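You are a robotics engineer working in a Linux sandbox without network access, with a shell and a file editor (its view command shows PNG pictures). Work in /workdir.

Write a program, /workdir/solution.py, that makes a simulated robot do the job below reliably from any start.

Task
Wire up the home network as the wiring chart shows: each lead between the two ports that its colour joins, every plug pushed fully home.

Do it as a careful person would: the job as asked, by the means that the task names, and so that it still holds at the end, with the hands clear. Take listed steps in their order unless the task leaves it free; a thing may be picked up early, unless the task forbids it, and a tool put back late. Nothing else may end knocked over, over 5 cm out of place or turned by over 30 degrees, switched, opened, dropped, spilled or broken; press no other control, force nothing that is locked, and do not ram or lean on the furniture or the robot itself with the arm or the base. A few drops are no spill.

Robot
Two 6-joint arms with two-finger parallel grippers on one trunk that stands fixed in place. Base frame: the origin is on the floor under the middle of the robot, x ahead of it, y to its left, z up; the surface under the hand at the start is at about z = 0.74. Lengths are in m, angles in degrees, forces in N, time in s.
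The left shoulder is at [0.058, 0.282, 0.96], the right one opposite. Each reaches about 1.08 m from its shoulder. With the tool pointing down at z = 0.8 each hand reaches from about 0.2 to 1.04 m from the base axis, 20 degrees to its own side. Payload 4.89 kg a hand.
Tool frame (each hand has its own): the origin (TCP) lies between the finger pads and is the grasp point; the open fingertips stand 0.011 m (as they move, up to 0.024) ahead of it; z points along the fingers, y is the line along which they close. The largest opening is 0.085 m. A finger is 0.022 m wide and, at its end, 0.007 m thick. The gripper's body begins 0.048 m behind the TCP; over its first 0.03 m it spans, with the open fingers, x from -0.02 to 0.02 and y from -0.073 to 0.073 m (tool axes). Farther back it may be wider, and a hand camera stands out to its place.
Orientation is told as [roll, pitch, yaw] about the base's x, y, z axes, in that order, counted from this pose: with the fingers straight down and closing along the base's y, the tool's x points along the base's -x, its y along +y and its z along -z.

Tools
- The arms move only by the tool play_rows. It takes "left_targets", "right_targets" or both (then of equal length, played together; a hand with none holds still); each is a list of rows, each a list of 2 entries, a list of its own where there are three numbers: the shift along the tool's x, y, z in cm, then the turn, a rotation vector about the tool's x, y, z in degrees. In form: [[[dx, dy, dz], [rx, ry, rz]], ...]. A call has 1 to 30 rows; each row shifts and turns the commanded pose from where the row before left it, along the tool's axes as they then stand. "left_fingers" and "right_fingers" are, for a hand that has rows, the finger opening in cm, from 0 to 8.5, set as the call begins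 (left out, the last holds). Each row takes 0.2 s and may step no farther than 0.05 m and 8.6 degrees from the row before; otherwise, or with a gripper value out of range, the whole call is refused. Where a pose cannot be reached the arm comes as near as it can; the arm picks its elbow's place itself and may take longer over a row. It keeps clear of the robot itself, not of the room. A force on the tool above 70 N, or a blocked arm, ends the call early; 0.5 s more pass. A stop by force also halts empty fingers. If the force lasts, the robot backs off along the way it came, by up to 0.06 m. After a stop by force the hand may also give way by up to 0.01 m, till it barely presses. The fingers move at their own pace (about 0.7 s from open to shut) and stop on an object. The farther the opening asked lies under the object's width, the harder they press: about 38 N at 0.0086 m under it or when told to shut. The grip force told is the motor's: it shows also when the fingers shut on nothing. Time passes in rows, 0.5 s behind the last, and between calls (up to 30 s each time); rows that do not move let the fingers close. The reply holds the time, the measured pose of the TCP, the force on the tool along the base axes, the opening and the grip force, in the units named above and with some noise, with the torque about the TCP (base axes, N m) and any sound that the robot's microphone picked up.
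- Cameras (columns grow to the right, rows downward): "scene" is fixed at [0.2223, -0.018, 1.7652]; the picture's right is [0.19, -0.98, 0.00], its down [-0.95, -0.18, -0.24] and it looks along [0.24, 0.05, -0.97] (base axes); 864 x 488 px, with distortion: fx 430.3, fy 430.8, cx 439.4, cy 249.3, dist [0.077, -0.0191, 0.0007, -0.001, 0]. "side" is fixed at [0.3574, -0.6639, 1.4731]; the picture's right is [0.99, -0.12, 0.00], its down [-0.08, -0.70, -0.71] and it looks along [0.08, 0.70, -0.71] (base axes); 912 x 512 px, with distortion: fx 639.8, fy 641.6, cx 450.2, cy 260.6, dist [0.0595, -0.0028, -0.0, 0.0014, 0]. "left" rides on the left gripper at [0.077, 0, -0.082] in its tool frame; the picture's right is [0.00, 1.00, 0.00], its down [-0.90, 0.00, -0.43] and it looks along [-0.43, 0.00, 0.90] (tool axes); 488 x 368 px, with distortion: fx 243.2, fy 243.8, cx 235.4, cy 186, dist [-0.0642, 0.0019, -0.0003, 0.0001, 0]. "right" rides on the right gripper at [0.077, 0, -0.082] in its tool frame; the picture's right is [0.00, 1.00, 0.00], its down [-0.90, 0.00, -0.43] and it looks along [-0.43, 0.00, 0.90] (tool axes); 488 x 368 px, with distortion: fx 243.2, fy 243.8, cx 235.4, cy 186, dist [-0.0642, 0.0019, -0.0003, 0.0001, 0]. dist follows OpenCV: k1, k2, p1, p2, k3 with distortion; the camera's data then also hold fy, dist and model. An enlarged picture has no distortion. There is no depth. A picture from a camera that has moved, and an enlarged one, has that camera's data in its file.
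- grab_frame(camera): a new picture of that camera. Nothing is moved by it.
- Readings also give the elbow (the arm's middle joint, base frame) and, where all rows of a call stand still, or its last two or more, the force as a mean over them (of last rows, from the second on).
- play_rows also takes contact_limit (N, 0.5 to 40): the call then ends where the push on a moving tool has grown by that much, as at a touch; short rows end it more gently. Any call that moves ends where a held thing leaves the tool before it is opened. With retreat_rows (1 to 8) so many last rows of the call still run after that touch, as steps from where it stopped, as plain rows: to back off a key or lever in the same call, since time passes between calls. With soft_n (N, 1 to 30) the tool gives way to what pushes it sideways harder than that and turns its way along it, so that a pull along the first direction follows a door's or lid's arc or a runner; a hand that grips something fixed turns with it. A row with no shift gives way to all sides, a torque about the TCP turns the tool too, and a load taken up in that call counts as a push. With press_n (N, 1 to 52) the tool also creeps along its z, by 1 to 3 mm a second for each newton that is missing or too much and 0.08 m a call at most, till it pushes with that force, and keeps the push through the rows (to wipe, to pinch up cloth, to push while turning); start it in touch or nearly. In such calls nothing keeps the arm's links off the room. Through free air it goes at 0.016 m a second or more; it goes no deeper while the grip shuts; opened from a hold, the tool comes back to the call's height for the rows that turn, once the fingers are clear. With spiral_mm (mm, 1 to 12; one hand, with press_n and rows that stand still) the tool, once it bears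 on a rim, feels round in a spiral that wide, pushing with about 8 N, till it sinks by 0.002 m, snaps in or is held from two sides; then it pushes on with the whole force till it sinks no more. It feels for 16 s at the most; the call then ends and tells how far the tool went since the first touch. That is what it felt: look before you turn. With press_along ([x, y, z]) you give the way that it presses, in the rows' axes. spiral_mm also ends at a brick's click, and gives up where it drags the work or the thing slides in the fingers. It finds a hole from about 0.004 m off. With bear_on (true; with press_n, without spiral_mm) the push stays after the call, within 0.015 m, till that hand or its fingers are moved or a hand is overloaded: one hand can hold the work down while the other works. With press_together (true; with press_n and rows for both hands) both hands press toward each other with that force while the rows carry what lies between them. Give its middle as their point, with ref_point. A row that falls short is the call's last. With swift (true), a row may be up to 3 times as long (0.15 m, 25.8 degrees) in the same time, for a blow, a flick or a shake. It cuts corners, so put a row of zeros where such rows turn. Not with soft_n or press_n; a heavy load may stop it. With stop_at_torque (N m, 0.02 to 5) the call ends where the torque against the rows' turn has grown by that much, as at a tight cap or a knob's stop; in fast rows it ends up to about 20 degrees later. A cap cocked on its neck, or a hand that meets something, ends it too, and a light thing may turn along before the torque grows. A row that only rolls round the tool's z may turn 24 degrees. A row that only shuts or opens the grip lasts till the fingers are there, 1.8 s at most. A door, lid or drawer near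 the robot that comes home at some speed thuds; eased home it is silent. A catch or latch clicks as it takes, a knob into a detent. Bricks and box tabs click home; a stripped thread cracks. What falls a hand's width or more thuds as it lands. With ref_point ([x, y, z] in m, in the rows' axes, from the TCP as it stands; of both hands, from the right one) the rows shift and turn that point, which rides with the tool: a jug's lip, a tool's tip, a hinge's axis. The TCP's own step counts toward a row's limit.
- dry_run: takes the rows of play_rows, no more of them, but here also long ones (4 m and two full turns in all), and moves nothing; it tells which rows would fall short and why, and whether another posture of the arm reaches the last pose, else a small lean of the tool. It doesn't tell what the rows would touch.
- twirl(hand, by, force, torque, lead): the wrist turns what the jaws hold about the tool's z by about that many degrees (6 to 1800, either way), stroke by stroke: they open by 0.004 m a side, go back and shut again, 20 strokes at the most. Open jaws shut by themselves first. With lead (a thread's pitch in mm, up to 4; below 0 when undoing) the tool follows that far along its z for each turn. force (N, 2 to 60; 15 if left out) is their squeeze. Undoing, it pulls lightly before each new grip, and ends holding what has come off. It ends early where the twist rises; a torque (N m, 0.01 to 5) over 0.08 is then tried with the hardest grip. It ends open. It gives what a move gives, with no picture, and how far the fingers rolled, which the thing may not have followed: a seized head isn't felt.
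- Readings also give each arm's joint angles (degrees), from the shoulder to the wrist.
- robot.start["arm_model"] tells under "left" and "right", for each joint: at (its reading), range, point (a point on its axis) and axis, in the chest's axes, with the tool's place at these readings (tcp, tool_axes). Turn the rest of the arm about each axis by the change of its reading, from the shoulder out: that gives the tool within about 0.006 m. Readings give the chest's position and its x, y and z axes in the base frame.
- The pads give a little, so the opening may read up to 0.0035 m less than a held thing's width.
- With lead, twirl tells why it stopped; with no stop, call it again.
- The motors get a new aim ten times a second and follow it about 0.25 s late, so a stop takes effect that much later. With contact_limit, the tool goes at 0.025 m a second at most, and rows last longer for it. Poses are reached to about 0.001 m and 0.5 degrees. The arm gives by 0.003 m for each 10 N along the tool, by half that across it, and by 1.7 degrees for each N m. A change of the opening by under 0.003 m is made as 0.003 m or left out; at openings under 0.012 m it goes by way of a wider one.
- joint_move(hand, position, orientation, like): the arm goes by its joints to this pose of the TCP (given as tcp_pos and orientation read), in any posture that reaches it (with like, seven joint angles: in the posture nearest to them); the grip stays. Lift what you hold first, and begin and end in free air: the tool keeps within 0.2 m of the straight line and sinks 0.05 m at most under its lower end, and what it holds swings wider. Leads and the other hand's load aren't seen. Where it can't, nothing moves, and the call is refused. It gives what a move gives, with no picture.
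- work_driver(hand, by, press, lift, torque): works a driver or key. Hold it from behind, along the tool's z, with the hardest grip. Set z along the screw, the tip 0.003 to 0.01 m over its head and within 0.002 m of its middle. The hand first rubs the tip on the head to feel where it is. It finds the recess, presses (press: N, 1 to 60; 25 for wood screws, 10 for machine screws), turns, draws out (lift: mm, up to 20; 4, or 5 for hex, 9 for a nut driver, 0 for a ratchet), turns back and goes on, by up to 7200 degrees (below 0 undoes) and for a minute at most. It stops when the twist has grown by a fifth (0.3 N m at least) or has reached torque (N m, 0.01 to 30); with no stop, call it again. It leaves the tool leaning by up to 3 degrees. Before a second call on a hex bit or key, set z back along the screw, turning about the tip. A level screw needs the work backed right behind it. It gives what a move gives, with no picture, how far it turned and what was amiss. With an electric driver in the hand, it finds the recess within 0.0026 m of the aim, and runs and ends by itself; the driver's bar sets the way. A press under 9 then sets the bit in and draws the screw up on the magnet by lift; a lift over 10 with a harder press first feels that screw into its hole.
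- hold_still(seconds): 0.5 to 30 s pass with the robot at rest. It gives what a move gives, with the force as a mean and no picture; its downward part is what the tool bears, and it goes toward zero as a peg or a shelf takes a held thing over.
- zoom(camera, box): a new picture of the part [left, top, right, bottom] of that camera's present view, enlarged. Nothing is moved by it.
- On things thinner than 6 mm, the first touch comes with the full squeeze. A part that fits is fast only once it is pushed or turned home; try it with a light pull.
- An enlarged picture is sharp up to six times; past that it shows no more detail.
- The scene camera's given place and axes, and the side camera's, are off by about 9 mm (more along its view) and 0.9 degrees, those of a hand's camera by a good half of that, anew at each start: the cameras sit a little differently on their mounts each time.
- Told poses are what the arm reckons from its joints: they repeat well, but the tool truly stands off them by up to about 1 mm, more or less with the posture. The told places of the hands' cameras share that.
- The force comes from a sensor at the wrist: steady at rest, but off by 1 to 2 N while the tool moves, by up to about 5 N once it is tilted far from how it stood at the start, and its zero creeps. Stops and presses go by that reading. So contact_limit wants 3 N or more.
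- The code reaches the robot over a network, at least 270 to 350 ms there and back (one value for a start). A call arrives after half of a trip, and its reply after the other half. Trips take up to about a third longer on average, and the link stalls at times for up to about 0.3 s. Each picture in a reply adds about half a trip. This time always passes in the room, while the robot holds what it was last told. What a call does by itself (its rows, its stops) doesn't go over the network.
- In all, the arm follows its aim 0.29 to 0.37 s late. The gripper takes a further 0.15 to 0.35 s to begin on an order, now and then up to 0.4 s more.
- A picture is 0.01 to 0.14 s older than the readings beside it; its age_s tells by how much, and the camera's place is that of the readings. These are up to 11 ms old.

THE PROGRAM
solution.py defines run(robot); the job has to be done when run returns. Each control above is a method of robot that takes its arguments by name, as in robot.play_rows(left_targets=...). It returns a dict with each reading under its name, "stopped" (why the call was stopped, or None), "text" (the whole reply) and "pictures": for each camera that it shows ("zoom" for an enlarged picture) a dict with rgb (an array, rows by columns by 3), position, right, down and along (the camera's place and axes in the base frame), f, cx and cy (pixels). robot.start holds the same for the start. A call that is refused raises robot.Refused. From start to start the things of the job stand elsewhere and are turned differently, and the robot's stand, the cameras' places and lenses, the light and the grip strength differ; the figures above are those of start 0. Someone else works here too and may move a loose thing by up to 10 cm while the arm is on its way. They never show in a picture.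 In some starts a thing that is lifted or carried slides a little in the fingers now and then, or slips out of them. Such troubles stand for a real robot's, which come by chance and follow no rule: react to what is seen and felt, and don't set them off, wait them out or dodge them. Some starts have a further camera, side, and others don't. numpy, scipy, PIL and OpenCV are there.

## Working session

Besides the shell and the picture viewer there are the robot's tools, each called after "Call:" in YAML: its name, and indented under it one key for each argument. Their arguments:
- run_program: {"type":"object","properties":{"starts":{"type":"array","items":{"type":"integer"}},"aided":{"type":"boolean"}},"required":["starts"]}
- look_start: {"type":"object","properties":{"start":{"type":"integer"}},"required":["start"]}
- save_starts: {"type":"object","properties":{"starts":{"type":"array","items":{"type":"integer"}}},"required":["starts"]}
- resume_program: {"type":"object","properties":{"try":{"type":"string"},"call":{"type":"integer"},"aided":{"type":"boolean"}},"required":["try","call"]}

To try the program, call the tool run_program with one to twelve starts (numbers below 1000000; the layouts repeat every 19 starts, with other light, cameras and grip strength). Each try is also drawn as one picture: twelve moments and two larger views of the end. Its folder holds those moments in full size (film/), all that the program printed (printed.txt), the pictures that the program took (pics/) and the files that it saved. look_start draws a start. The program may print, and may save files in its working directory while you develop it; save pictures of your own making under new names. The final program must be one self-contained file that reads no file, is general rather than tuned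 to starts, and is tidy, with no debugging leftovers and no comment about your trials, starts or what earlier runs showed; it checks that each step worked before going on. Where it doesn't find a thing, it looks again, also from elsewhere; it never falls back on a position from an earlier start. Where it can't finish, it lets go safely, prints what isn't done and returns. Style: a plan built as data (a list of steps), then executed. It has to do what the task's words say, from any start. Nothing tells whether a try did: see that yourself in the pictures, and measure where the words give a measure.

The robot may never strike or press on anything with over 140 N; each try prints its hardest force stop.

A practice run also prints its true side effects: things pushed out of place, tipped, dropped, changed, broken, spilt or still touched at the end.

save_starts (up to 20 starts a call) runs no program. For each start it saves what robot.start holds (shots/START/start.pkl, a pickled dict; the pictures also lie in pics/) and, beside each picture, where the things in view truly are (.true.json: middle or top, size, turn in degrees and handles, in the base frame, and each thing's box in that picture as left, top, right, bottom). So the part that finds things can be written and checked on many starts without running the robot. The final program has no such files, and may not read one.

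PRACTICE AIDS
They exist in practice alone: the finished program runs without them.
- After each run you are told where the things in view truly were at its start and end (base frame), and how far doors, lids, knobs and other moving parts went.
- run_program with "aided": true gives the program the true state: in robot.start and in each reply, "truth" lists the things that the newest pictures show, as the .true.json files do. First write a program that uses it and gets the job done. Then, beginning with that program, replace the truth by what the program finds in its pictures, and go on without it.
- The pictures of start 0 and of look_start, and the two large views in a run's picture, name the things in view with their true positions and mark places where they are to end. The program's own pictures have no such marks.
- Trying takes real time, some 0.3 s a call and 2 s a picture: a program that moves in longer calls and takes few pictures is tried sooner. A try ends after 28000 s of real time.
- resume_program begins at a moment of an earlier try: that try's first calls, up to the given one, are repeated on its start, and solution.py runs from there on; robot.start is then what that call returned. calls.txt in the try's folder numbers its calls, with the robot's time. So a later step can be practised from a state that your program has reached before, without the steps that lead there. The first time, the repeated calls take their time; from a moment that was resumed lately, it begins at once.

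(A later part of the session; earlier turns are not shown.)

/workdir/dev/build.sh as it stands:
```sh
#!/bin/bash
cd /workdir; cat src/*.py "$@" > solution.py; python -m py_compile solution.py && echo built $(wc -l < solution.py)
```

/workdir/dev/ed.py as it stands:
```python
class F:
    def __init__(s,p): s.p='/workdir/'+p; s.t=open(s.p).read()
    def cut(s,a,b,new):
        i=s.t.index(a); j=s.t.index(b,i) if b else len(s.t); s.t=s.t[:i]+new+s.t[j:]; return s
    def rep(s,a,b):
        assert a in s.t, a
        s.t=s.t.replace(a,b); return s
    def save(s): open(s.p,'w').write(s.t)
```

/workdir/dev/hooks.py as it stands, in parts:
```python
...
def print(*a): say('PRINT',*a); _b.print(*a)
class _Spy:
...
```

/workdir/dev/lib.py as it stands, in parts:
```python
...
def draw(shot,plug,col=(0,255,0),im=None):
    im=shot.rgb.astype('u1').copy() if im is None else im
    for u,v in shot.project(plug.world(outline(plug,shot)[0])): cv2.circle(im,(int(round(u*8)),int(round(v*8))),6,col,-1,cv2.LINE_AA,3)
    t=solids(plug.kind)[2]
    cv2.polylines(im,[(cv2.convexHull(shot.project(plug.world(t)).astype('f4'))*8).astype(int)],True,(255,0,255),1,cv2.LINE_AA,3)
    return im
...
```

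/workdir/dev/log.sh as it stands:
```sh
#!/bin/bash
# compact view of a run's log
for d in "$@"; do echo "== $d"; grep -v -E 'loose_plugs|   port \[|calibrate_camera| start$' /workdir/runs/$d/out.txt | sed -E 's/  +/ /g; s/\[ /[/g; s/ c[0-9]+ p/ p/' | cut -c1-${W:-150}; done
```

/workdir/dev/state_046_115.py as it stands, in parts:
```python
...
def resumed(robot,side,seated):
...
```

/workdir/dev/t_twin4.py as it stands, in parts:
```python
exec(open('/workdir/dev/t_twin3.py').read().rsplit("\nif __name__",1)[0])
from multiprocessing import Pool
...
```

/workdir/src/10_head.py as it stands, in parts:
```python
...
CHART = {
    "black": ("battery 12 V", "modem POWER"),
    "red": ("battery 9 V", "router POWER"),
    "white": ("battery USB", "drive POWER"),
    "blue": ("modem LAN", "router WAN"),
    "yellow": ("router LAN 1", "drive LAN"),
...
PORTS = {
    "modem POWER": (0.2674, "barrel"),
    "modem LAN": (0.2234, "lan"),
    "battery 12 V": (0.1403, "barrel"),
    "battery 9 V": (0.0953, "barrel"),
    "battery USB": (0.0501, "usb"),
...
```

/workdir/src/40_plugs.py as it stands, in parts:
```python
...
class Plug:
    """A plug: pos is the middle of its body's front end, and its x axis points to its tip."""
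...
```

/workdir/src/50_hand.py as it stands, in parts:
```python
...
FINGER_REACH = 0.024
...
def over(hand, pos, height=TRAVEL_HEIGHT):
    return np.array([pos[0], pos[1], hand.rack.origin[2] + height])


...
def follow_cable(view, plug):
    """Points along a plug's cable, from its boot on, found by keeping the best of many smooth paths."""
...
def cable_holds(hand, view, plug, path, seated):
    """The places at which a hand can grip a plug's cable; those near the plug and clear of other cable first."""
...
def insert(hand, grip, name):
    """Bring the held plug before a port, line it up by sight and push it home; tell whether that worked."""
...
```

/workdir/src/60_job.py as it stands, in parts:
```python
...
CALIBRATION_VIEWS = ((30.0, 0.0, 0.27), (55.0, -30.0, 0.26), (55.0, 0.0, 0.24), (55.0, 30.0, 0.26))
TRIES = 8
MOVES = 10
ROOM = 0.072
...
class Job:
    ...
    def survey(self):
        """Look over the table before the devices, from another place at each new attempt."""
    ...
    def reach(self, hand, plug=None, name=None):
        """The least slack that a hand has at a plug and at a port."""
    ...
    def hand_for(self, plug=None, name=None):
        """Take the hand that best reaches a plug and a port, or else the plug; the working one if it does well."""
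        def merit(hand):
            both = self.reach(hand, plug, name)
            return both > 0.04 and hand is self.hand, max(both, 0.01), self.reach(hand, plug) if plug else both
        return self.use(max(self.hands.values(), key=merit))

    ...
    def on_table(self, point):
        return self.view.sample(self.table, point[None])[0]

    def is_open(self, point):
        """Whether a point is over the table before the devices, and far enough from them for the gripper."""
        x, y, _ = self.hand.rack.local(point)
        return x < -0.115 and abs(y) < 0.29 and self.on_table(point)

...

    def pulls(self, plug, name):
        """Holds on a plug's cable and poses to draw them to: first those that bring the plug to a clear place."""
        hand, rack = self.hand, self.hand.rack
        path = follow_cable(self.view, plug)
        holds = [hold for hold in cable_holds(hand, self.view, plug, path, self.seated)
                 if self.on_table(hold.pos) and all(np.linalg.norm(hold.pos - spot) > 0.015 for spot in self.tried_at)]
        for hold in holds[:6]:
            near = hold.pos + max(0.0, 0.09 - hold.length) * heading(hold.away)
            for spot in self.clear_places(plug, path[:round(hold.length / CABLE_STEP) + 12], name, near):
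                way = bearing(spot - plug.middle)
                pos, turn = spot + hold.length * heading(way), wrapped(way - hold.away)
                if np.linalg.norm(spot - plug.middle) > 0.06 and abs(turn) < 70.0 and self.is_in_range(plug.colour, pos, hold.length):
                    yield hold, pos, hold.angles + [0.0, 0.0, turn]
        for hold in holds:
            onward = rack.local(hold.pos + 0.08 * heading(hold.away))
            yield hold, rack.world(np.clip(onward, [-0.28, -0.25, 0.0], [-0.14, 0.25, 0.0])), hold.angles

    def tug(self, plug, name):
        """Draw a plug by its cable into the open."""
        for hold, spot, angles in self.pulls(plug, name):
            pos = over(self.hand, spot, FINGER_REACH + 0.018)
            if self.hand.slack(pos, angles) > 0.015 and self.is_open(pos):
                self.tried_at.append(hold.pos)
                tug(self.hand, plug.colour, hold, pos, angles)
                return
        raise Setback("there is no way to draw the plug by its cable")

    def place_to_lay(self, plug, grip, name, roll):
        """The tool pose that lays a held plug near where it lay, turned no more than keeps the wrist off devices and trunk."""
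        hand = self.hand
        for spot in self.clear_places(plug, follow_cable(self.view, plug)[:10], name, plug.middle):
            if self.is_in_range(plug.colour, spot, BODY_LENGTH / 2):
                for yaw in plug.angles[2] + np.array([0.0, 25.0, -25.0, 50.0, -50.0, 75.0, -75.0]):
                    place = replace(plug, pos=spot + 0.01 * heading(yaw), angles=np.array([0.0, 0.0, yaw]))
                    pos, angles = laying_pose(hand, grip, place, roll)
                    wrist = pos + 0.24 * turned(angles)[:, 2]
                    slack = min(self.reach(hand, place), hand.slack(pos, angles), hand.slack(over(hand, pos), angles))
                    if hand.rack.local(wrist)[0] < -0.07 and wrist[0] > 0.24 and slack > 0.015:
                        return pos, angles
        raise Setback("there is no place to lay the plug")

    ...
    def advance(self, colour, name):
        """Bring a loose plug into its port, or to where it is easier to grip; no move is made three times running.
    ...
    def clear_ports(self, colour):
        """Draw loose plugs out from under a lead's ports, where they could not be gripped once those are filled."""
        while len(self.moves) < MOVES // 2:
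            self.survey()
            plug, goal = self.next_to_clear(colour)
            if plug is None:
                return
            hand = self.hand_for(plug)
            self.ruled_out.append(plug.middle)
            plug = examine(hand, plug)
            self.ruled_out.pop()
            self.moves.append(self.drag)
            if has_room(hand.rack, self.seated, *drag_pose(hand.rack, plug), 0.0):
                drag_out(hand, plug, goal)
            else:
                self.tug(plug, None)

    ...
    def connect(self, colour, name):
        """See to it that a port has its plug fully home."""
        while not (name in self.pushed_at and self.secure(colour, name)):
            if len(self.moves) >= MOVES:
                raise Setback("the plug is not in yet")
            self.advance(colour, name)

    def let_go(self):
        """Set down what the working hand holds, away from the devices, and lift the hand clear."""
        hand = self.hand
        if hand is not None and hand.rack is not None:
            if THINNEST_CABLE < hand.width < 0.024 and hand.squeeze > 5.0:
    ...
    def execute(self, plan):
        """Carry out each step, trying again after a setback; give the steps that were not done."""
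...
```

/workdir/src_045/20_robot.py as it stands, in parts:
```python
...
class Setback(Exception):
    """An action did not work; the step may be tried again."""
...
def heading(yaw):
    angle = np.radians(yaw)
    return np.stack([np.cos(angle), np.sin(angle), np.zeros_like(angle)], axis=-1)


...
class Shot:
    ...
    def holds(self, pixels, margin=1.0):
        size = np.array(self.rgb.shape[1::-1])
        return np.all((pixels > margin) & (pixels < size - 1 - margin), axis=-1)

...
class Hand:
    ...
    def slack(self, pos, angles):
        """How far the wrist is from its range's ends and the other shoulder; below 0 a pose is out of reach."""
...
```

```bash
cd /workdir && cat > /tmp/e6.py <<'EOF'
import sys; sys.path.insert(0,'/workdir/dev')
from ed import F
F('src/60_job.py').cut('    def tug(self, plug, name):','    def place_to_lay(','''    def draw(self, colour, pulls):
        """Make the first of these pulls at a lead's cable that ends in the open and within reach."""
        for hold, spot, angles in pulls:
            pos = over(self.hand, spot, FINGER_REACH + 0.018)
            if self.hand.slack(pos, angles) > 0.015 and self.is_open(pos):
                self.tried_at.append(hold.pos)
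                tug(self.hand, colour, hold, pos, angles)
                return
        raise Setback("there is no way to draw the plug by its cable")

    def tug(self, plug, name):
        """Draw a plug by its cable into the open."""
        self.draw(plug.colour, self.pulls(plug, name))

    def reel(self, colour, name):
        """Draw a lead's cable straight out from the port in which it is seated, so that its hidden end follows."""
        hand = self.hand_for(name=name)
        self.survey()
        port, yaw = over(hand, hand.rack.port(name), 0.007), hand.rack.yaw
        pulls = [(replace(hold, away=hold.away + 180.0), port - (hold.length - 0.02) * heading(yaw + turn), hold.angles)
                 for hold in self.holds(Plug(colour, PORTS[name][1], port, np.array([0.0, 0.0, yaw])))[0] for turn in (0.0, 25.0, -25.0)]
        self.draw(colour, sorted(pulls, key=lambda pull: -np.linalg.norm(pull[1] - pull[0].pos)))

''').cut('    def pulls(self, plug, name):','        for hold in holds[:6]:','''    def holds(self, plug):
        """The holds on a plug's cable that have not been tried yet, and the cable's path."""
        path = follow_cable(self.view, plug)
        return [hold for hold in cable_holds(self.hand, self.view, plug, path, self.seated)
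                if self.on_table(hold.pos) and all(np.linalg.norm(hold.pos - spot) > 0.015 for spot in self.tried_at)], path

    def pulls(self, plug, name):
        """Holds on a plug's cable and poses to draw them to: first those that bring the plug to a clear place."""
        rack, (holds, path) = self.hand.rack, self.holds(plug)
''').rep('''        """See to it that a port has its plug fully home."""
''','''        """See to it that a port has its plug fully home; a lead whose loose end is missed three times is reeled out."""
''').rep('''                raise Setback("the plug is not in yet")
            self.advance(colour, name)
''','''                raise Setback("the plug is not in yet")
            ends = self.seated.intersection(CHART[colour])
            if ends and len(self.ruled_out) > 2:
                self.ruled_out = []
                self.reel(colour, ends.pop())
            self.advance(colour, name)
''').rep("TRIES = 8","TRIES = 12").rep("MOVES = 10","MOVES = 12").rep("while len(self.moves) < MOVES // 2:","while len(self.moves) < MOVES // 2:").save()
EOF
python /tmp/e6.py; cat > dev/exp7.py <<'EOF'

def run(robot):
    job=resumed(_Spy(robot),'left',SEATED)
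    try: print(job.execute([("connect","black","battery 12 V")]))
    except SystemError: print('limit')
    print(sorted(job.seated))
LIMIT=2900
EOF
echo "SEATED=[n for c in CHART for n in CHART[c] if n!='battery 12 V']" > /tmp/s_all.py; echo "SEATED=['router LAN 1','drive LAN','modem POWER']" > /tmp/s_3.py
dev/build.sh dev/hooks.py dev/state_046_115.py /tmp/s_3.py dev/exp7.py
```

```text
built 1795
```

Call:
resume_program:
  try: "046_start115"
  call: 277

```text
start 115: the program ran to its end; ended at 1296 s after 213 calls; force stops 0; side effects: none; picture: runs/048_start115/film.png
truly, at the start (base frame, m): black lead middle [0.48, 0.158, 0.743]; black plug middle [0.463, 0.298, 0.746], turned 4.0 degrees; black plug middle [0.504, 0.297, 0.746], turned -2.0 degrees; red lead middle [0.312, -0.026, 0.742]; red plug middle [0.339, -0.165, 0.746], turned -161.0 degrees; red plug middle [0.377, -0.151, 0.746], turned -161.0 degrees; white lead middle [0.353, 0.173, 0.742]; white plug middle [0.382, 0.311, 0.745], turned -20.0 degrees; white plug middle [0.419, 0.298, 0.746], turned -20.0 degrees; blue lead middle [0.494, -0.092, 0.742]; blue plug middle [0.49, -0.235, 0.746], turned -173.0 degrees; blue plug middle [0.529, -0.23, 0.746], turned -173.0 degrees; yellow lead middle [0.53, 0.161, 0.744]; yellow plug middle [0.606, 0.284, 0.746], turned -37.0 degrees; yellow plug middle [0.639, 0.251, 0.746], turned -43.0 degrees; folded red t-shirt middle [0.494, 0.511, 0.792], turned -90.0 degrees
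truly, at the end (base frame, m): black lead middle [0.594, 0.063, 0.782]; black plug middle [0.652, -0.03, 0.749], turned 86.0 degrees; black plug middle [0.645, 0.276, 0.786], turned 92.0 degrees; red lead middle [0.312, -0.026, 0.742]; red plug middle [0.339, -0.165, 0.746], turned -161.0 degrees; red plug middle [0.377, -0.151, 0.746], turned -161.0 degrees; white lead middle [0.353, 0.173, 0.742]; white plug middle [0.382, 0.311, 0.745], turned -20.0 degrees; white plug middle [0.419, 0.298, 0.746], turned -20.0 degrees; blue lead middle [0.494, -0.092, 0.742]; blue plug middle [0.49, -0.235, 0.746], turned -173.0 degrees; blue plug middle [0.529, -0.23, 0.746], turned -173.0 degrees; yellow lead middle [0.543, -0.161, 0.776]; yellow plug middle [0.646, -0.101, 0.786], turned -92.0 degrees; yellow plug middle [0.646, -0.262, 0.786], turned 90.0 degrees; wiring chart middle [0.893, 0.019, 0.948], turned -91.0 degrees
connect black, battery 12 V: no loose plug where one seemed to lie
connect black, battery 12 V: the fingers shut on nothing
connect black, battery 12 V: the fingers shut on nothing
connect black, battery 12 V: the fingers shut on nothing
connect black, battery 12 V: the fingers shut on nothing
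connect black, battery 12 V: the plug is not in yet
connect black, battery 12 V: the plug is not in yet
connect black, battery 12 V: the plug is not in yet
connect black, battery 12 V: the plug is not in yet
connect black, battery 12 V: the plug is not in yet
connect black, battery 12 V: the plug is not in yet
connect black, battery 12 V: the plug is not in yet
[('connect', 'black', 'battery 12 V')]
['drive LAN', 'modem POWER', 'router LAN 1']
```

```bash
cd /workdir && ls && ls src dev runs | head -150 && wc -l src/*
```

```text
__pycache__
dev
pics
runs
shots
solution.py
src
src_011
src_012
src_014
src_016
src_017
src_021
src_022
src_027
src_031
src_042
src_045
start0
view
dev:
ba0.py
base.py
brief.py
build.sh
byname.py
cal0.npy
cand_rows.pkl
ed.py
ends.pkl
exp1.py
exp2.py
exp3.py
exp3a.py
exp3b.py
exp4.py
exp5.py
exp6.py
exp7.py
exp_common.py
exp_park.py
fake.py
gaps.py
groups.py
hooks.py
lib.py
log.sh
misaim.py
mkcal.py
mkres.py
mont.py
mos0.npy
plain.py
setup_only.py
show.py
solution_012.py
solution_031.py
solution_045.py
solution_046.py
stack.py
state_022_45.py
state_031_66.py
state_031_77.py
state_046_115.py
state_046_150.py
surv.py
t2.py
t_96.py
t_b.py
t_black.py
t_black2.py
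t_cal.py
t_cal2.py
t_cal3.py
t_cand.py
t_cand2.py
t_cand3.py
t_cand4.py
t_crowd.py
t_drift.py
t_ex.py
t_ex2.py
t_ex3.py
t_ex4.py
t_exam.py
t_fing.py
t_hand.py
t_inhand.py
t_order.py
t_order2.py
t_part.py
t_port.py
t_rack.py
t_table.py
t_tug.py
t_twin.py
t_twin2.py
t_twin3.py
t_twin4.py
t_twin5.py
t_white.py

runs:
002_start0
003_start0
004_start0
005_start2
005_start3
006_start0
007_start0
008_start2
008_start9
009_start2
010_start0
010_start11
010_start9
011_start0
011_start11
011_start15
012_start1
012_start3
012_start4
012_start5
012_start6
012_start7
013_start5
014_start10
014_start11
014_start12
014_start13
014_start14
014_start15
014_start16
014_start17
014_start3
014_start5
014_start6
014_start8
015_start17
016_start19
016_start20
016_start23
016_start25
016_start27
016_start30
016_start31
016_start32
016_start34
016_start35
016_start36
016_start37
017_start18
017_start21
017_start22
017_start24
017_start26
017_start28
017_start29
017_start33
017_start39
017_start49
017_start51
017_start55
018_start21
019_start21
020_start21
021_start38
021_start40
021_start41
021_start42
   61 src/10_head.py
  202 src/20_robot.py
  149 src/30_rack.py
  266 src/40_plugs.py
  522 src/50_hand.py
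  448 src/60_job.py
 1648 total
```

```bash
cd /workdir && W=170 dev/log.sh 048_start115 | tail -80
```

```text
== 048_start115
[720 p6] examine left <black barrel [656. -87.2 747.8] [0. 0. -90.] s0.88> SETBACK no loose plug where one seemed to lie
[720 p6] PRINT connect black, battery 12 V: no loose plug where one seemed to lie
[744 p12] examine left -> <black barrel [652.3 -22. 749.8] [0.2 18.6 80. ] s0.70> no truth
[744 p12] moves ['drag', 'tug']
[758 p12] stop at [640.8 -22.1 776.3] [-0.2 -0.2 1.4] w 0.0
[770 p12] slide left [0.64 -0.022 0.78 ] [0. 0. -0.018] [-0.024 -0.034 -0. ] -> None 
[790 p18] examine left -> <black barrel [652.6 -26.5 748.6] [-1.8 10.5 80.6] s0.70> no truth
[790 p18] moves ['drag', 'tug']
[804 p18] stop at [641.5 -27. 776.1] [1.1 -0.1 1.9] w 0.0
[817 p18] slide left [0.64 -0.027 0.779] [0. 0. -0.018] [-0.024 -0.035 -0. ] -> None 
[837 p24] examine left -> <black barrel [652.5 -28.7 747.6] [-0.8 6.7 80.1] s0.71> no truth
[837 p24] moves ['drag', 'tug']
[854 p25] drift [1.5 2.7 -0.9]
[863 p25] cable width 0.0 z 25.5
[863 p25] tug left black <hold [595. -7.] away 104 len 0.228> [0.518 0.07 0.783] [0. 0. -75.923] SETBACK the fingers shut on nothing
[863 p25] PRINT connect black, battery 12 V: the fingers shut on nothing
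[891 p31] examine left -> <black barrel [652.5 -28.1 747.3] [0.6 7.4 80.5] s0.74> no truth
[891 p31] moves ['drag', 'tug']
[903 p31] stop at [641. -28.1 775.6] [-0.6 0.3 1.2] w 0.0
[908 p31] stop at [633.4 -37.7 775.6] [-1.6 -0.1 3.5] w 0.0
[912 p31] slide left [0.64 -0.028 0.777] [0. 0. -0.018] [-0.024 -0.035 -0. ] -> None 
[932 p37] examine left -> <black barrel [652.6 -28.7 747.1] [-0.6 4.8 80.1] s0.66> no truth
[932 p37] moves ['drag', 'tug']
[946 p37] stop at [640.7 -29.3 776. ] [-0.5 0.1 1.6] w 0.0
[949 p37] stop at [636.8 -34.1 775.5] [-1.4 -0.5 3.1] w 0.0
[954 p37] slide left [0.64 -0.029 0.777] [0. 0. -0.018] [-0.024 -0.034 -0. ] -> None 
[974 p43] examine left -> <black barrel [652.6 -28.7 747.2] [0.2 5. 80.2] s0.68> no truth
[974 p43] moves ['drag', 'tug']
[1001 p44] cable width 0.0 z 25.6
[1001 p44] tug left black <hold [593. 11.] away 104 len 0.213> [0.518 0.089 0.783] [0. 0. -75.811] SETBACK the fingers shut on nothing
[1001 p44] PRINT connect black, battery 12 V: the fingers shut on nothing
[1028 p50] examine left -> <black barrel [652.4 -29. 748.5] [-0.8 7.9 80.3] s0.71> no truth
[1028 p50] moves ['drag', 'tug']
[1041 p50] stop at [641.3 -29. 776. ] [-0.5 0.5 1.3] w 0.0
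[1054 p50] slide left [0.64 -0.029 0.779] [0. 0. -0.018] [-0.024 -0.034 -0. ] -> None 
[1074 p56] examine left -> <black barrel [652.3 -29.2 748.7] [-1.4 8.5 80.2] s0.72> no truth
[1074 p56] moves ['drag', 'tug']
[1086 p56] stop at [640.7 -29.1 776.1] [-0.6 0. 1. ] w 0.0
[1090 p56] stop at [633.2 -38.2 775.7] [-0.4 1.9 0.9] w 0.0
[1095 p56] slide left [0.64 -0.029 0.779] [0. 0. -0.018] [-0.024 -0.034 -0. ] -> None 
[1115 p62] examine left -> <black barrel [652.6 -28.9 748.5] [-3.2 6.6 79.9] s0.67> no truth
[1115 p62] moves ['drag', 'tug']
[1143 p63] cable width 0.0 z 25.6
[1143 p63] tug left black <hold [597. -24.] away 92 len 0.188> [0.518 0.056 0.783] [0. 0. -88.134] SETBACK the fingers shut on nothing
[1143 p63] PRINT connect black, battery 12 V: the fingers shut on nothing
[1171 p69] examine left -> <black barrel [652.7 -28.5 748. ] [-0. 7.8 80.6] s0.72> no truth
[1171 p69] moves ['drag', 'tug']
[1184 p69] stop at [640.2 -29. 775.8] [-0.5 0.5 1.2] w 0.0
[1196 p69] slide left [0.64 -0.028 0.778] [0. 0. -0.018] [-0.024 -0.035 -0. ] -> None 
[1216 p75] examine left -> <black barrel [652.5 -28.9 747.7] [-0.4 6.3 80.4] s0.69> no truth
[1216 p75] moves ['drag', 'tug']
[1230 p75] stop at [640.4 -29.9 775.8] [-0.4 0.4 1.2] w 0.0
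[1242 p75] slide left [0.64 -0.029 0.778] [0. 0. -0.018] [-0.024 -0.035 -0. ] -> None 
[1263 p81] examine left -> <black barrel [652.5 -29. 747.8] [-0.9 6.1 80.1] s0.71> no truth
[1263 p81] moves ['drag', 'tug']
[1288 p82] cable width 0.0 z 25.6
[1288 p82] tug left black <hold [598. -47.] away 92 len 0.188> [0.518 0.032 0.783] [0. 0. -87.92] SETBACK the fingers shut on nothing
[1288 p82] PRINT connect black, battery 12 V: the fingers shut on nothing
[1296 p82] PRINT connect black, battery 12 V: the plug is not in yet
[1296 p82] PRINT connect black, battery 12 V: the plug is not in yet
[1296 p82] PRINT connect black, battery 12 V: the plug is not in yet
[1296 p82] PRINT connect black, battery 12 V: the plug is not in yet
[1296 p82] PRINT connect black, battery 12 V: the plug is not in yet
[1296 p82] PRINT connect black, battery 12 V: the plug is not in yet
[1296 p82] PRINT connect black, battery 12 V: the plug is not in yet
[1296 p82] PRINT [('connect', 'black', 'battery 12 V')]
[1296 p82] PRINT ['drive LAN', 'modem POWER', 'router LAN 1']
```

```bash
cd /workdir && cat src/10_head.py src/20_robot.py src/30_rack.py
```

```text
"""Wire up the home network: five leads, ten plugs, as the wiring chart shows.

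The hands find the row of devices, calibrate their cameras on its ports, and then work
through a plan of one step per port: find the plug, pick it up, push it home, check it.
Lengths are in m, angles in degrees and forces in N.
"""
import math
from contextlib import suppress
from dataclasses import dataclass, field, replace
from itertools import combinations, permutations, product

import cv2
import numpy as np
from scipy.ndimage import map_coordinates
from scipy.optimize import least_squares
from scipy.spatial.transform import Rotation

# ---------------------------------------------------------------- the job and its parts

CHART = {
    "black": ("battery 12 V", "modem POWER"),
    "red": ("battery 9 V", "router POWER"),
    "white": ("battery USB", "drive POWER"),
    "blue": ("modem LAN", "router WAN"),
    "yellow": ("router LAN 1", "drive LAN"),
}

# Each device: its left and right end along the row, its height and depth, its grey value.
DEVICES = {
    "modem": (0.2985, 0.191, 0.071, 0.076, 0.9),
    "battery": (0.169, 0.021, 0.077, 0.086, 0.12),
    "router": (0.0035, -0.184, 0.071, 0.086, 0.9),
    "drive": (-0.2015, -0.3005, 0.080, 0.076, 0.35),
}

# Each port: its place along the row and the kind of plug that it takes.
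PORTS = {
    "modem POWER": (0.2674, "barrel"),
    "modem LAN": (0.2234, "lan"),
    "battery 12 V": (0.1403, "barrel"),
    "battery 9 V": (0.0953, "barrel"),
    "battery USB": (0.0501, "usb"),
    "router POWER": (-0.0246, "barrel"),
    "router WAN": (-0.0679, "lan"),
    "router LAN 1": (-0.1118, "lan"),
    "router LAN 2": (-0.1548, "lan"),
    "drive POWER": (-0.2296, "barrel"),
    "drive LAN": (-0.2718, "lan"),
}
PORT_HEIGHT = 0.046
PORT_MARKS = {"barrel": (0.0073, 0.0073), "lan": (0.0137, 0.0100), "usb": (0.0143, 0.0068)}
TABLE_Z = 0.74

# Each kind of plug: the length, width and height of its body and of its metal tip.
BODY_LENGTH = 0.0265
BODIES = {"barrel": (BODY_LENGTH, 0.012, 0.012), "lan": (BODY_LENGTH, 0.015, 0.013), "usb": (BODY_LENGTH, 0.017, 0.010)}
TIPS = {"barrel": (0.010, 0.0055, 0.0055), "lan": (0.012, 0.0117, 0.008), "usb": (0.009, 0.012, 0.0045)}
ROUNDING = 0.003
BOOT_RADII = (0.0039, 0.0026)
BOOT_LENGTH = 0.010
LEAD_LENGTH = 0.47

# ---------------------------------------------------------------- arms and cameras

TOOL_DOWN = np.diag([-1.0, 1.0, -1.0])
CAMERA_AT = np.array([0.077, 0.0, -0.082])
CAMERA_TILT = 25.5
FINGERTIP_SLOPE = 0.17
CAMERA_AXES = Rotation.from_euler("y", -CAMERA_TILT, degrees=True).as_matrix() @ np.array(
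    [[0.0, -1.0, 0.0], [1.0, 0.0, 0.0], [0.0, 0.0, 1.0]])
UP = np.array([0.0, 0.0, 1.0])
STILL = [[0.0, 0.0, 0.0], [0.0, 0.0, 0.0]]


class Setback(Exception):
    """An action did not work; the step may be tried again."""


def turned(angles):
    """The rotation matrix of [roll, pitch, yaw]."""
    return Rotation.from_euler("xyz", angles, degrees=True).as_matrix()


def heading(yaw):
    angle = np.radians(yaw)
    return np.stack([np.cos(angle), np.sin(angle), np.zeros_like(angle)], axis=-1)


def bearing(vector):
    return math.degrees(math.atan2(vector[1], vector[0]))


def wrapped(angle):
    return (angle + 180.0) % 360.0 - 180.0


@dataclass
class Shot:
    """A picture without distortion, and the camera that took it."""
    rgb: np.ndarray
    origin: np.ndarray
    axes: np.ndarray
    focal: float
    centre: np.ndarray

    def remounted(self, mount):
        """The same picture with the camera shifted and turned on its mount."""
        return replace(self, origin=self.origin + self.axes @ mount[:3],
                       axes=self.axes @ Rotation.from_rotvec(mount[3:]).as_matrix())

    def without_fingers(self):
        """The part of the picture that lies above the fingertips."""
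        return replace(self, rgb=self.rgb[:int(self.centre[1] + FINGERTIP_SLOPE * self.focal)])

    def project(self, points):
        local = (points - self.origin) @ self.axes
        return self.centre + self.focal * local[..., :2] / np.maximum(local[..., 2:], 1e-3)

    def holds(self, pixels, margin=1.0):
        size = np.array(self.rgb.shape[1::-1])
        return np.all((pixels > margin) & (pixels < size - 1 - margin), axis=-1)

    def sample(self, grid):
        """The colours at a grid of points, and which of them are in view."""
        pixels = self.project(grid).astype(np.float32)
        return cv2.remap(self.rgb, pixels, None, cv2.INTER_LINEAR, borderMode=cv2.BORDER_REPLICATE), self.holds(pixels)


class Hand:
    """One arm: its readings, the pose that it was last told, and its camera."""

    def __init__(self, robot, side):
        self.robot, self.side = robot, side
        self.sign = 1.0 if side == "left" else -1.0
        self.base = np.array(robot.start["arm_model"][side]["point"][0][:2])
        self.shoulder_z = robot.start["chest position"][2]
        self.lens = robot.start["pictures"][side]
        self.mount, self.rack, self.white = np.zeros(6), None, np.ones(3)
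        self.angles = np.zeros(3)
        self.read(robot.start)
        self.rest()

    def read(self, reply):
        self.pos = np.array(reply[self.side + "_tcp_pos"])
        self.angles = self.angles + wrapped(np.array(reply[self.side + "_orientation"]) - self.angles)
        self.force = np.array(reply[self.side + "_ft_force"])
        self.width = reply[self.side + "_gripper_width"]
        self.squeeze = reply[self.side + "_finger_force"]
        self.heard = str(reply.get("heard", ""))
        self.stopped = reply["stopped"]

    def rest(self):
        """Take the measured pose as the commanded one, as the robot does after a stop."""
        self.aim, self.aim_angles = self.pos.copy(), self.angles.copy()

    def reckon(self):
        """Take the measured place as the commanded one, since long moves leave the two a little apart."""
        self.aim = self.pos.copy()

    @property
    def axes(self):
        return turned(self.angles) @ TOOL_DOWN

    def play(self, rows, fingers=None, **options):
        options[self.side + "_targets"] = rows
        if fingers is not None:
            options[self.side + "_fingers"] = 100.0 * fingers
        try:
            reply = self.robot.play_rows(**options)
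        except self.robot.Refused as refusal:
            self.rest()
            raise Setback(f"a move was refused: {refusal}") from refusal
        self.angles = self.aim_angles.copy()
        self.read(reply)
        if self.stopped or "out of reach" in reply["text"]:
            self.stopped = self.stopped or "out of reach"
            self.rest()
        return not self.stopped

    def go(self, pos, angles=None, fingers=None, step=0.04, settle=0, **options):
        """Move in a straight line; tell whether the move ran to its end."""
        start = np.r_[self.aim, self.aim_angles]
        change = np.r_[pos, self.aim_angles if angles is None else angles] - start
        count = max(1, math.ceil(max(np.linalg.norm(change[:3]) / step, np.abs(change[3:]).sum() / 8.0) - 1e-6))
        poses = start + np.outer(np.minimum(np.arange(count + settle + 1) / count, 1.0), change)
        frames = turned(poses[:, 3:]) @ TOOL_DOWN
        rows = [[(100.0 * frames[i].T @ (poses[i + 1, :3] - poses[i, :3])).tolist(),
                 Rotation.from_matrix(frames[i].T @ frames[i + 1]).as_rotvec(degrees=True).tolist()]
                for i in range(count + settle)]
        chunk = min(30, math.ceil(150.0 * count / max(abs(change[5]), 1.0)))
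        for first in range(0, len(rows), chunk):
            last = min(first + chunk, len(rows))
            self.aim, self.aim_angles = poses[last, :3], poses[last, 3:]
            if not self.play(rows[first:last], fingers, **options):
                return False
        return True

    def travel(self, pos, angles, **options):
        """Move like go, but round the space that is too near to the shoulder."""
        middle, turn = (self.aim + pos) / 2, (self.aim_angles + angles) / 2
        outward = np.r_[middle[:2] - self.base, 0.0]
        if np.linalg.norm(outward) < 0.4 and self.slack(middle, turn) < 0.015:
            if not self.go(middle + 0.06 * outward / np.linalg.norm(outward), turn, **options):
                return False
        return self.go(pos, angles, **options)

    def shift(self, by, **options):
        return self.go(self.aim + by, **options)

    def trim(self, pos, angles, lead):
        """Step on by lead towards a pose, taking out what the measured pose is off to the sides."""
        miss = pos - self.pos
        along = lead / np.linalg.norm(lead)
        lean = np.asarray(angles) - self.angles
        self.go(self.aim + miss - 0.3 * (miss - (miss @ along) * along), self.aim_angles + 0.5 * lean * (np.abs(lean) > 0.3), step=0.002)

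    def grip(self, opening):
        self.play([STILL] * 4, opening)
        return self.width

    def arm_heading(self, wrist):
        offset = np.asarray(wrist)[:2] - self.base
        aside = math.asin(min(1.0, 0.134 / np.linalg.norm(offset)))
        return bearing(offset) + self.sign * math.degrees(aside)

    def slack(self, pos, angles):
        """How far the wrist is from its range's ends and the other shoulder; below 0 a pose is out of reach."""
        along = -turned(angles)[:, 2]
        wrist = pos - 0.242 * along
        facing = self.arm_heading(wrist)
        link = np.cross(along, heading(facing + 90.0))
        joint = wrist - 0.1 * link / np.linalg.norm(link)
        span = math.hypot((joint[:2] - self.base) @ heading(facing)[:2], joint[2] - self.shoulder_z)
        apart = np.linalg.norm(wrist[:2] - self.base * [1.0, -1.0])
        return min(span - 0.17, 0.79 - span, 0.01 * (168.0 - abs(angles[2] - facing)), 0.25 * (apart - 0.21))

    def yaw_for(self, pos, yaw):
        """The tool's yaw that is nearest to this one within the wrist's range."""
        facing = self.arm_heading(pos)
        return facing + float(np.clip(wrapped(yaw - facing), -165.0, 165.0))

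    def look(self, target, zoom):
        """An enlarged picture around a point."""
        lens = self.lens
        local = (self.axes @ CAMERA_AXES).T @ (target - self.pos - self.axes @ CAMERA_AT) - self.mount[:3]
        slope = local[:2] / local[2]
        middle = np.array([lens["cx"], lens["cy"]]) + lens["f"] * slope * (1.0 + lens["dist"][0] * min(slope @ slope, 1.5))
        size = np.array(lens["rgb"].shape[1::-1], float)
        half = size / (2.0 * zoom)
        middle = np.clip(middle, half, size - half)
        box = [int(round(value)) for value in (*(middle - half), *(middle + half))]
        picture = self.robot.zoom(camera=self.side, box=box)["pictures"]["zoom"]
        axes = Rotation.from_matrix(np.array([picture["right"], picture["down"], picture["along"]]).T).as_matrix()
        shot = Shot(picture["rgb"].astype(np.float32), np.array(picture["position"]), axes,
                    picture["f"], np.array([picture["cx"], picture["cy"]]))
        return shot.remounted(self.mount)


def view_pose(target, distance, tilt, yaw, pitch=None):
    """The tool pose from which the camera sees a point, tilted from the vertical by so much."""
    angles = np.array([0.0, CAMERA_TILT - tilt if pitch is None else pitch, yaw])
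    sight = math.sin(math.radians(tilt)) * heading(yaw) - math.cos(math.radians(tilt)) * UP
    return target - distance * sight - turned(angles) @ TOOL_DOWN @ CAMERA_AT, angles

# ---------------------------------------------------------------- the row of devices


@dataclass
class Rack:
    """The row of devices. Its frame: x into their fronts, y along them, z up from the table."""
    origin: np.ndarray
    yaw: float
    offsets: dict = field(default_factory=dict)

    def world(self, points):
        return self.origin + np.asarray(points) @ turned([0.0, 0.0, self.yaw]).T

    def local(self, points):
        return (np.asarray(points) - self.origin) @ turned([0.0, 0.0, self.yaw])

    def port(self, name):
        return self.world([0.0, PORTS[name][0] + self.offsets.get(name, 0.0), PORT_HEIGHT])


def plane_grid(corner, down, across, shape):
    """The points of a picture of that shape laid on a plane."""
    rows, columns = np.indices(shape)
    return corner + rows[..., None] * down + columns[..., None] * across


def mosaic(shots, grid):
    """Lay pictures on a grid of points; each point takes the one that has it nearest its middle."""
    image, best = np.zeros(grid.shape, np.float32), np.full(grid.shape[:2], np.inf)
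    for shot in shots:
        colours, seen = shot.sample(grid)
        size = np.array(shot.rgb.shape[1::-1])
        cost = np.where(seen, np.abs(shot.project(grid) / size - 0.5).max(axis=-1), np.inf)
        image[cost < best] = colours[cost < best]
        best = np.minimum(best, cost)
    return image, np.isfinite(best)


def find_rack(shot):
    """Find the light and dark tops of the four devices in a picture from above; None if they are not there."""
    cell, top = 0.003, TABLE_Z + 0.074
    along = 0.32 - cell * np.arange(214)
    depth = 0.095 - cell * np.arange(37)
    pattern = np.full((len(depth), len(along)), 0.4, np.float32)
    for left, right, _, deep, grey in DEVICES.values():
        pattern[np.ix_((depth > 0) & (depth < deep), (along < left) & (along > right))] = grey
    best = (0.0, None)
    for yaw in np.arange(-24.0, 24.1, 1.0):
        frame = Rack(np.array([0.65, 0.0, top]), yaw)
        grid = frame.world(plane_grid(np.array([0.35, 0.65, 0.0]), np.array([-cell, 0, 0]), np.array([0, -cell, 0]), (230, 434)))
        image, seen = shot.sample(grid)
        grey = image.min(axis=-1)
        grey[~seen] = np.median(grey[seen])
        _, score, _, (column, row) = cv2.minMaxLoc(cv2.matchTemplate(grey, pattern, cv2.TM_CCOEFF_NORMED))
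        if score > best[0]:
            origin = grid[row, column] - depth[0] * heading(yaw) - along[0] * heading(yaw + 90.0)
            best = (score, Rack(np.array([origin[0], origin[1], TABLE_Z]), yaw))
    return best[1] if best[0] > 0.55 else None


def port_pattern(name, cell):
    """How a port looks from the front: a dark hole with a grey rim on its device's face."""
    kind = PORTS[name][1]
    wide, high = PORT_MARKS[kind]
    half = np.ceil((np.array([high, wide]) / 2 + 0.0022) / cell).astype(int)
    z, y = (np.indices(2 * half + 1) - half[:, None, None]) * cell
    out = np.hypot(y, z) - wide / 2 if kind == "barrel" else np.maximum(np.abs(y) - wide / 2, np.abs(z) - high / 2)
    face = DEVICES[name.split()[0]][4]
    pattern = np.interp(out, [-0.0005, -0.0002, 0.0002, 0.0005], [0.11, 0.5, 0.5, face])
    return cv2.GaussianBlur(pattern.astype(np.float32), (0, 0), 0.0003 / cell)


def peak(scores):
    """The best score of a map, and its place between the cells as (row, column) from the middle."""
    row, column = np.unravel_index(np.argmax(scores), scores.shape)
    if not (0 < row < scores.shape[0] - 1 and 0 < column < scores.shape[1] - 1):
        return 0.0, np.zeros(2)
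    place = []
    for index, (a, b, c) in ((row, scores[row - 1:row + 2, column]), (column, scores[row, column - 1:column + 2])):
        place.append(index + 0.5 * (a - c) / min(a - 2 * b + c, -1e-9))
    return scores[row, column], np.array(place) - (np.array(scores.shape) - 1) / 2


def port_scores(shot, rack, name, middle, reach, cell):
    """How well the port's pattern fits around a point of the face; None if that is out of view."""
    pattern = port_pattern(name, cell)
    shape = np.array(pattern.shape) + 2 * round(reach / cell)
    down, across = -cell * UP, -cell * heading(rack.yaw + 90.0)
    grid = plane_grid(middle - (shape[0] - 1) / 2 * down - (shape[1] - 1) / 2 * across, down, across, shape)
    colours, seen = shot.sample(grid)
    if seen.mean() < 0.9:
        return None
    return cv2.matchTemplate(colours.min(axis=-1), pattern, cv2.TM_CCOEFF_NORMED)


def locate_port(shot, rack, name, middle, reach=0.003):
    """The point of the face at which the picture shows the port, or None."""
    cell = 0.00025
    scores = port_scores(shot, rack, name, middle, reach, cell)
    score, (row, column) = (0.0, (0, 0)) if scores is None else peak(scores)
    return middle - cell * (row * UP + column * heading(rack.yaw + 90.0)) if score > 0.6 else None


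def sight_ports(shot, rack, reach):
    """The pixel of each port that a picture shows: first all ports together, then each alone."""
    cell = 0.0005
    maps = [port_scores(shot, rack, name, rack.port(name), reach, cell) for name in PORTS]
    maps = [cv2.dilate(scores, np.ones((3, 5))) + scores for scores in maps if scores is not None]
    if len(maps) < 2:
        return {}
    _, (row, column) = peak(sum(maps))
    shift = -cell * (row * UP + column * heading(rack.yaw + 90.0))
    places = {name: locate_port(shot, rack, name, rack.port(name) + shift) for name in PORTS}
    return {name: shot.project(place) for name, place in places.items() if place is not None}


def calibrate(shots, rack):
    """Solve for the camera's mount and the ports' places from pictures at several angles.

    Gives the mount, the rack and the number of sightings that agree, within 0.5 mm, on them.
    """
    names = list(PORTS)

    def unpack(values):
        return values[:6], Rack(values[6:9], math.degrees(values[9]), dict(zip(names, values[10:])))

    def misses(values, sightings):
        mount, frame = unpack(values)
        result = []
        for shot, pixels in zip(shots, sightings):
            if pixels:
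                shot = shot.remounted(mount)
                points = np.array([frame.port(name) for name in pixels])
                scale = np.linalg.norm(points - shot.origin, axis=1, keepdims=True) / shot.focal
                result.append((shot.project(points) - np.array(list(pixels.values()))) * scale)
        return np.concatenate(result) if result else np.zeros((0, 2))

    def cost(values, sightings, tolerance):
        expected = np.r_[values[:6], values[8] - TABLE_Z]
        return np.r_[misses(values, sightings).ravel(), 0.07 * tolerance * expected, 0.3 * tolerance * values[10:]] * 1000.0

    values = np.r_[np.zeros(6), rack.origin, math.radians(rack.yaw), np.zeros(len(names))]
    for reach, tolerance in ((0.024, 3.0), (0.018, 2.0), (0.012, 1.0), (0.005, 0.4), (0.003, 0.3)):
        mount, frame = unpack(values)
        sightings = [sight_ports(shot.remounted(mount), frame, reach) for shot in shots]
        for loss in ("soft_l1", "cauchy"):
            values = least_squares(cost, values, args=(sightings, tolerance), loss=loss, f_scale=tolerance, x_scale=0.001, max_nfev=40).x
    return (*unpack(values), int((np.linalg.norm(misses(values, sightings), axis=1) < 0.0005).sum()))
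```

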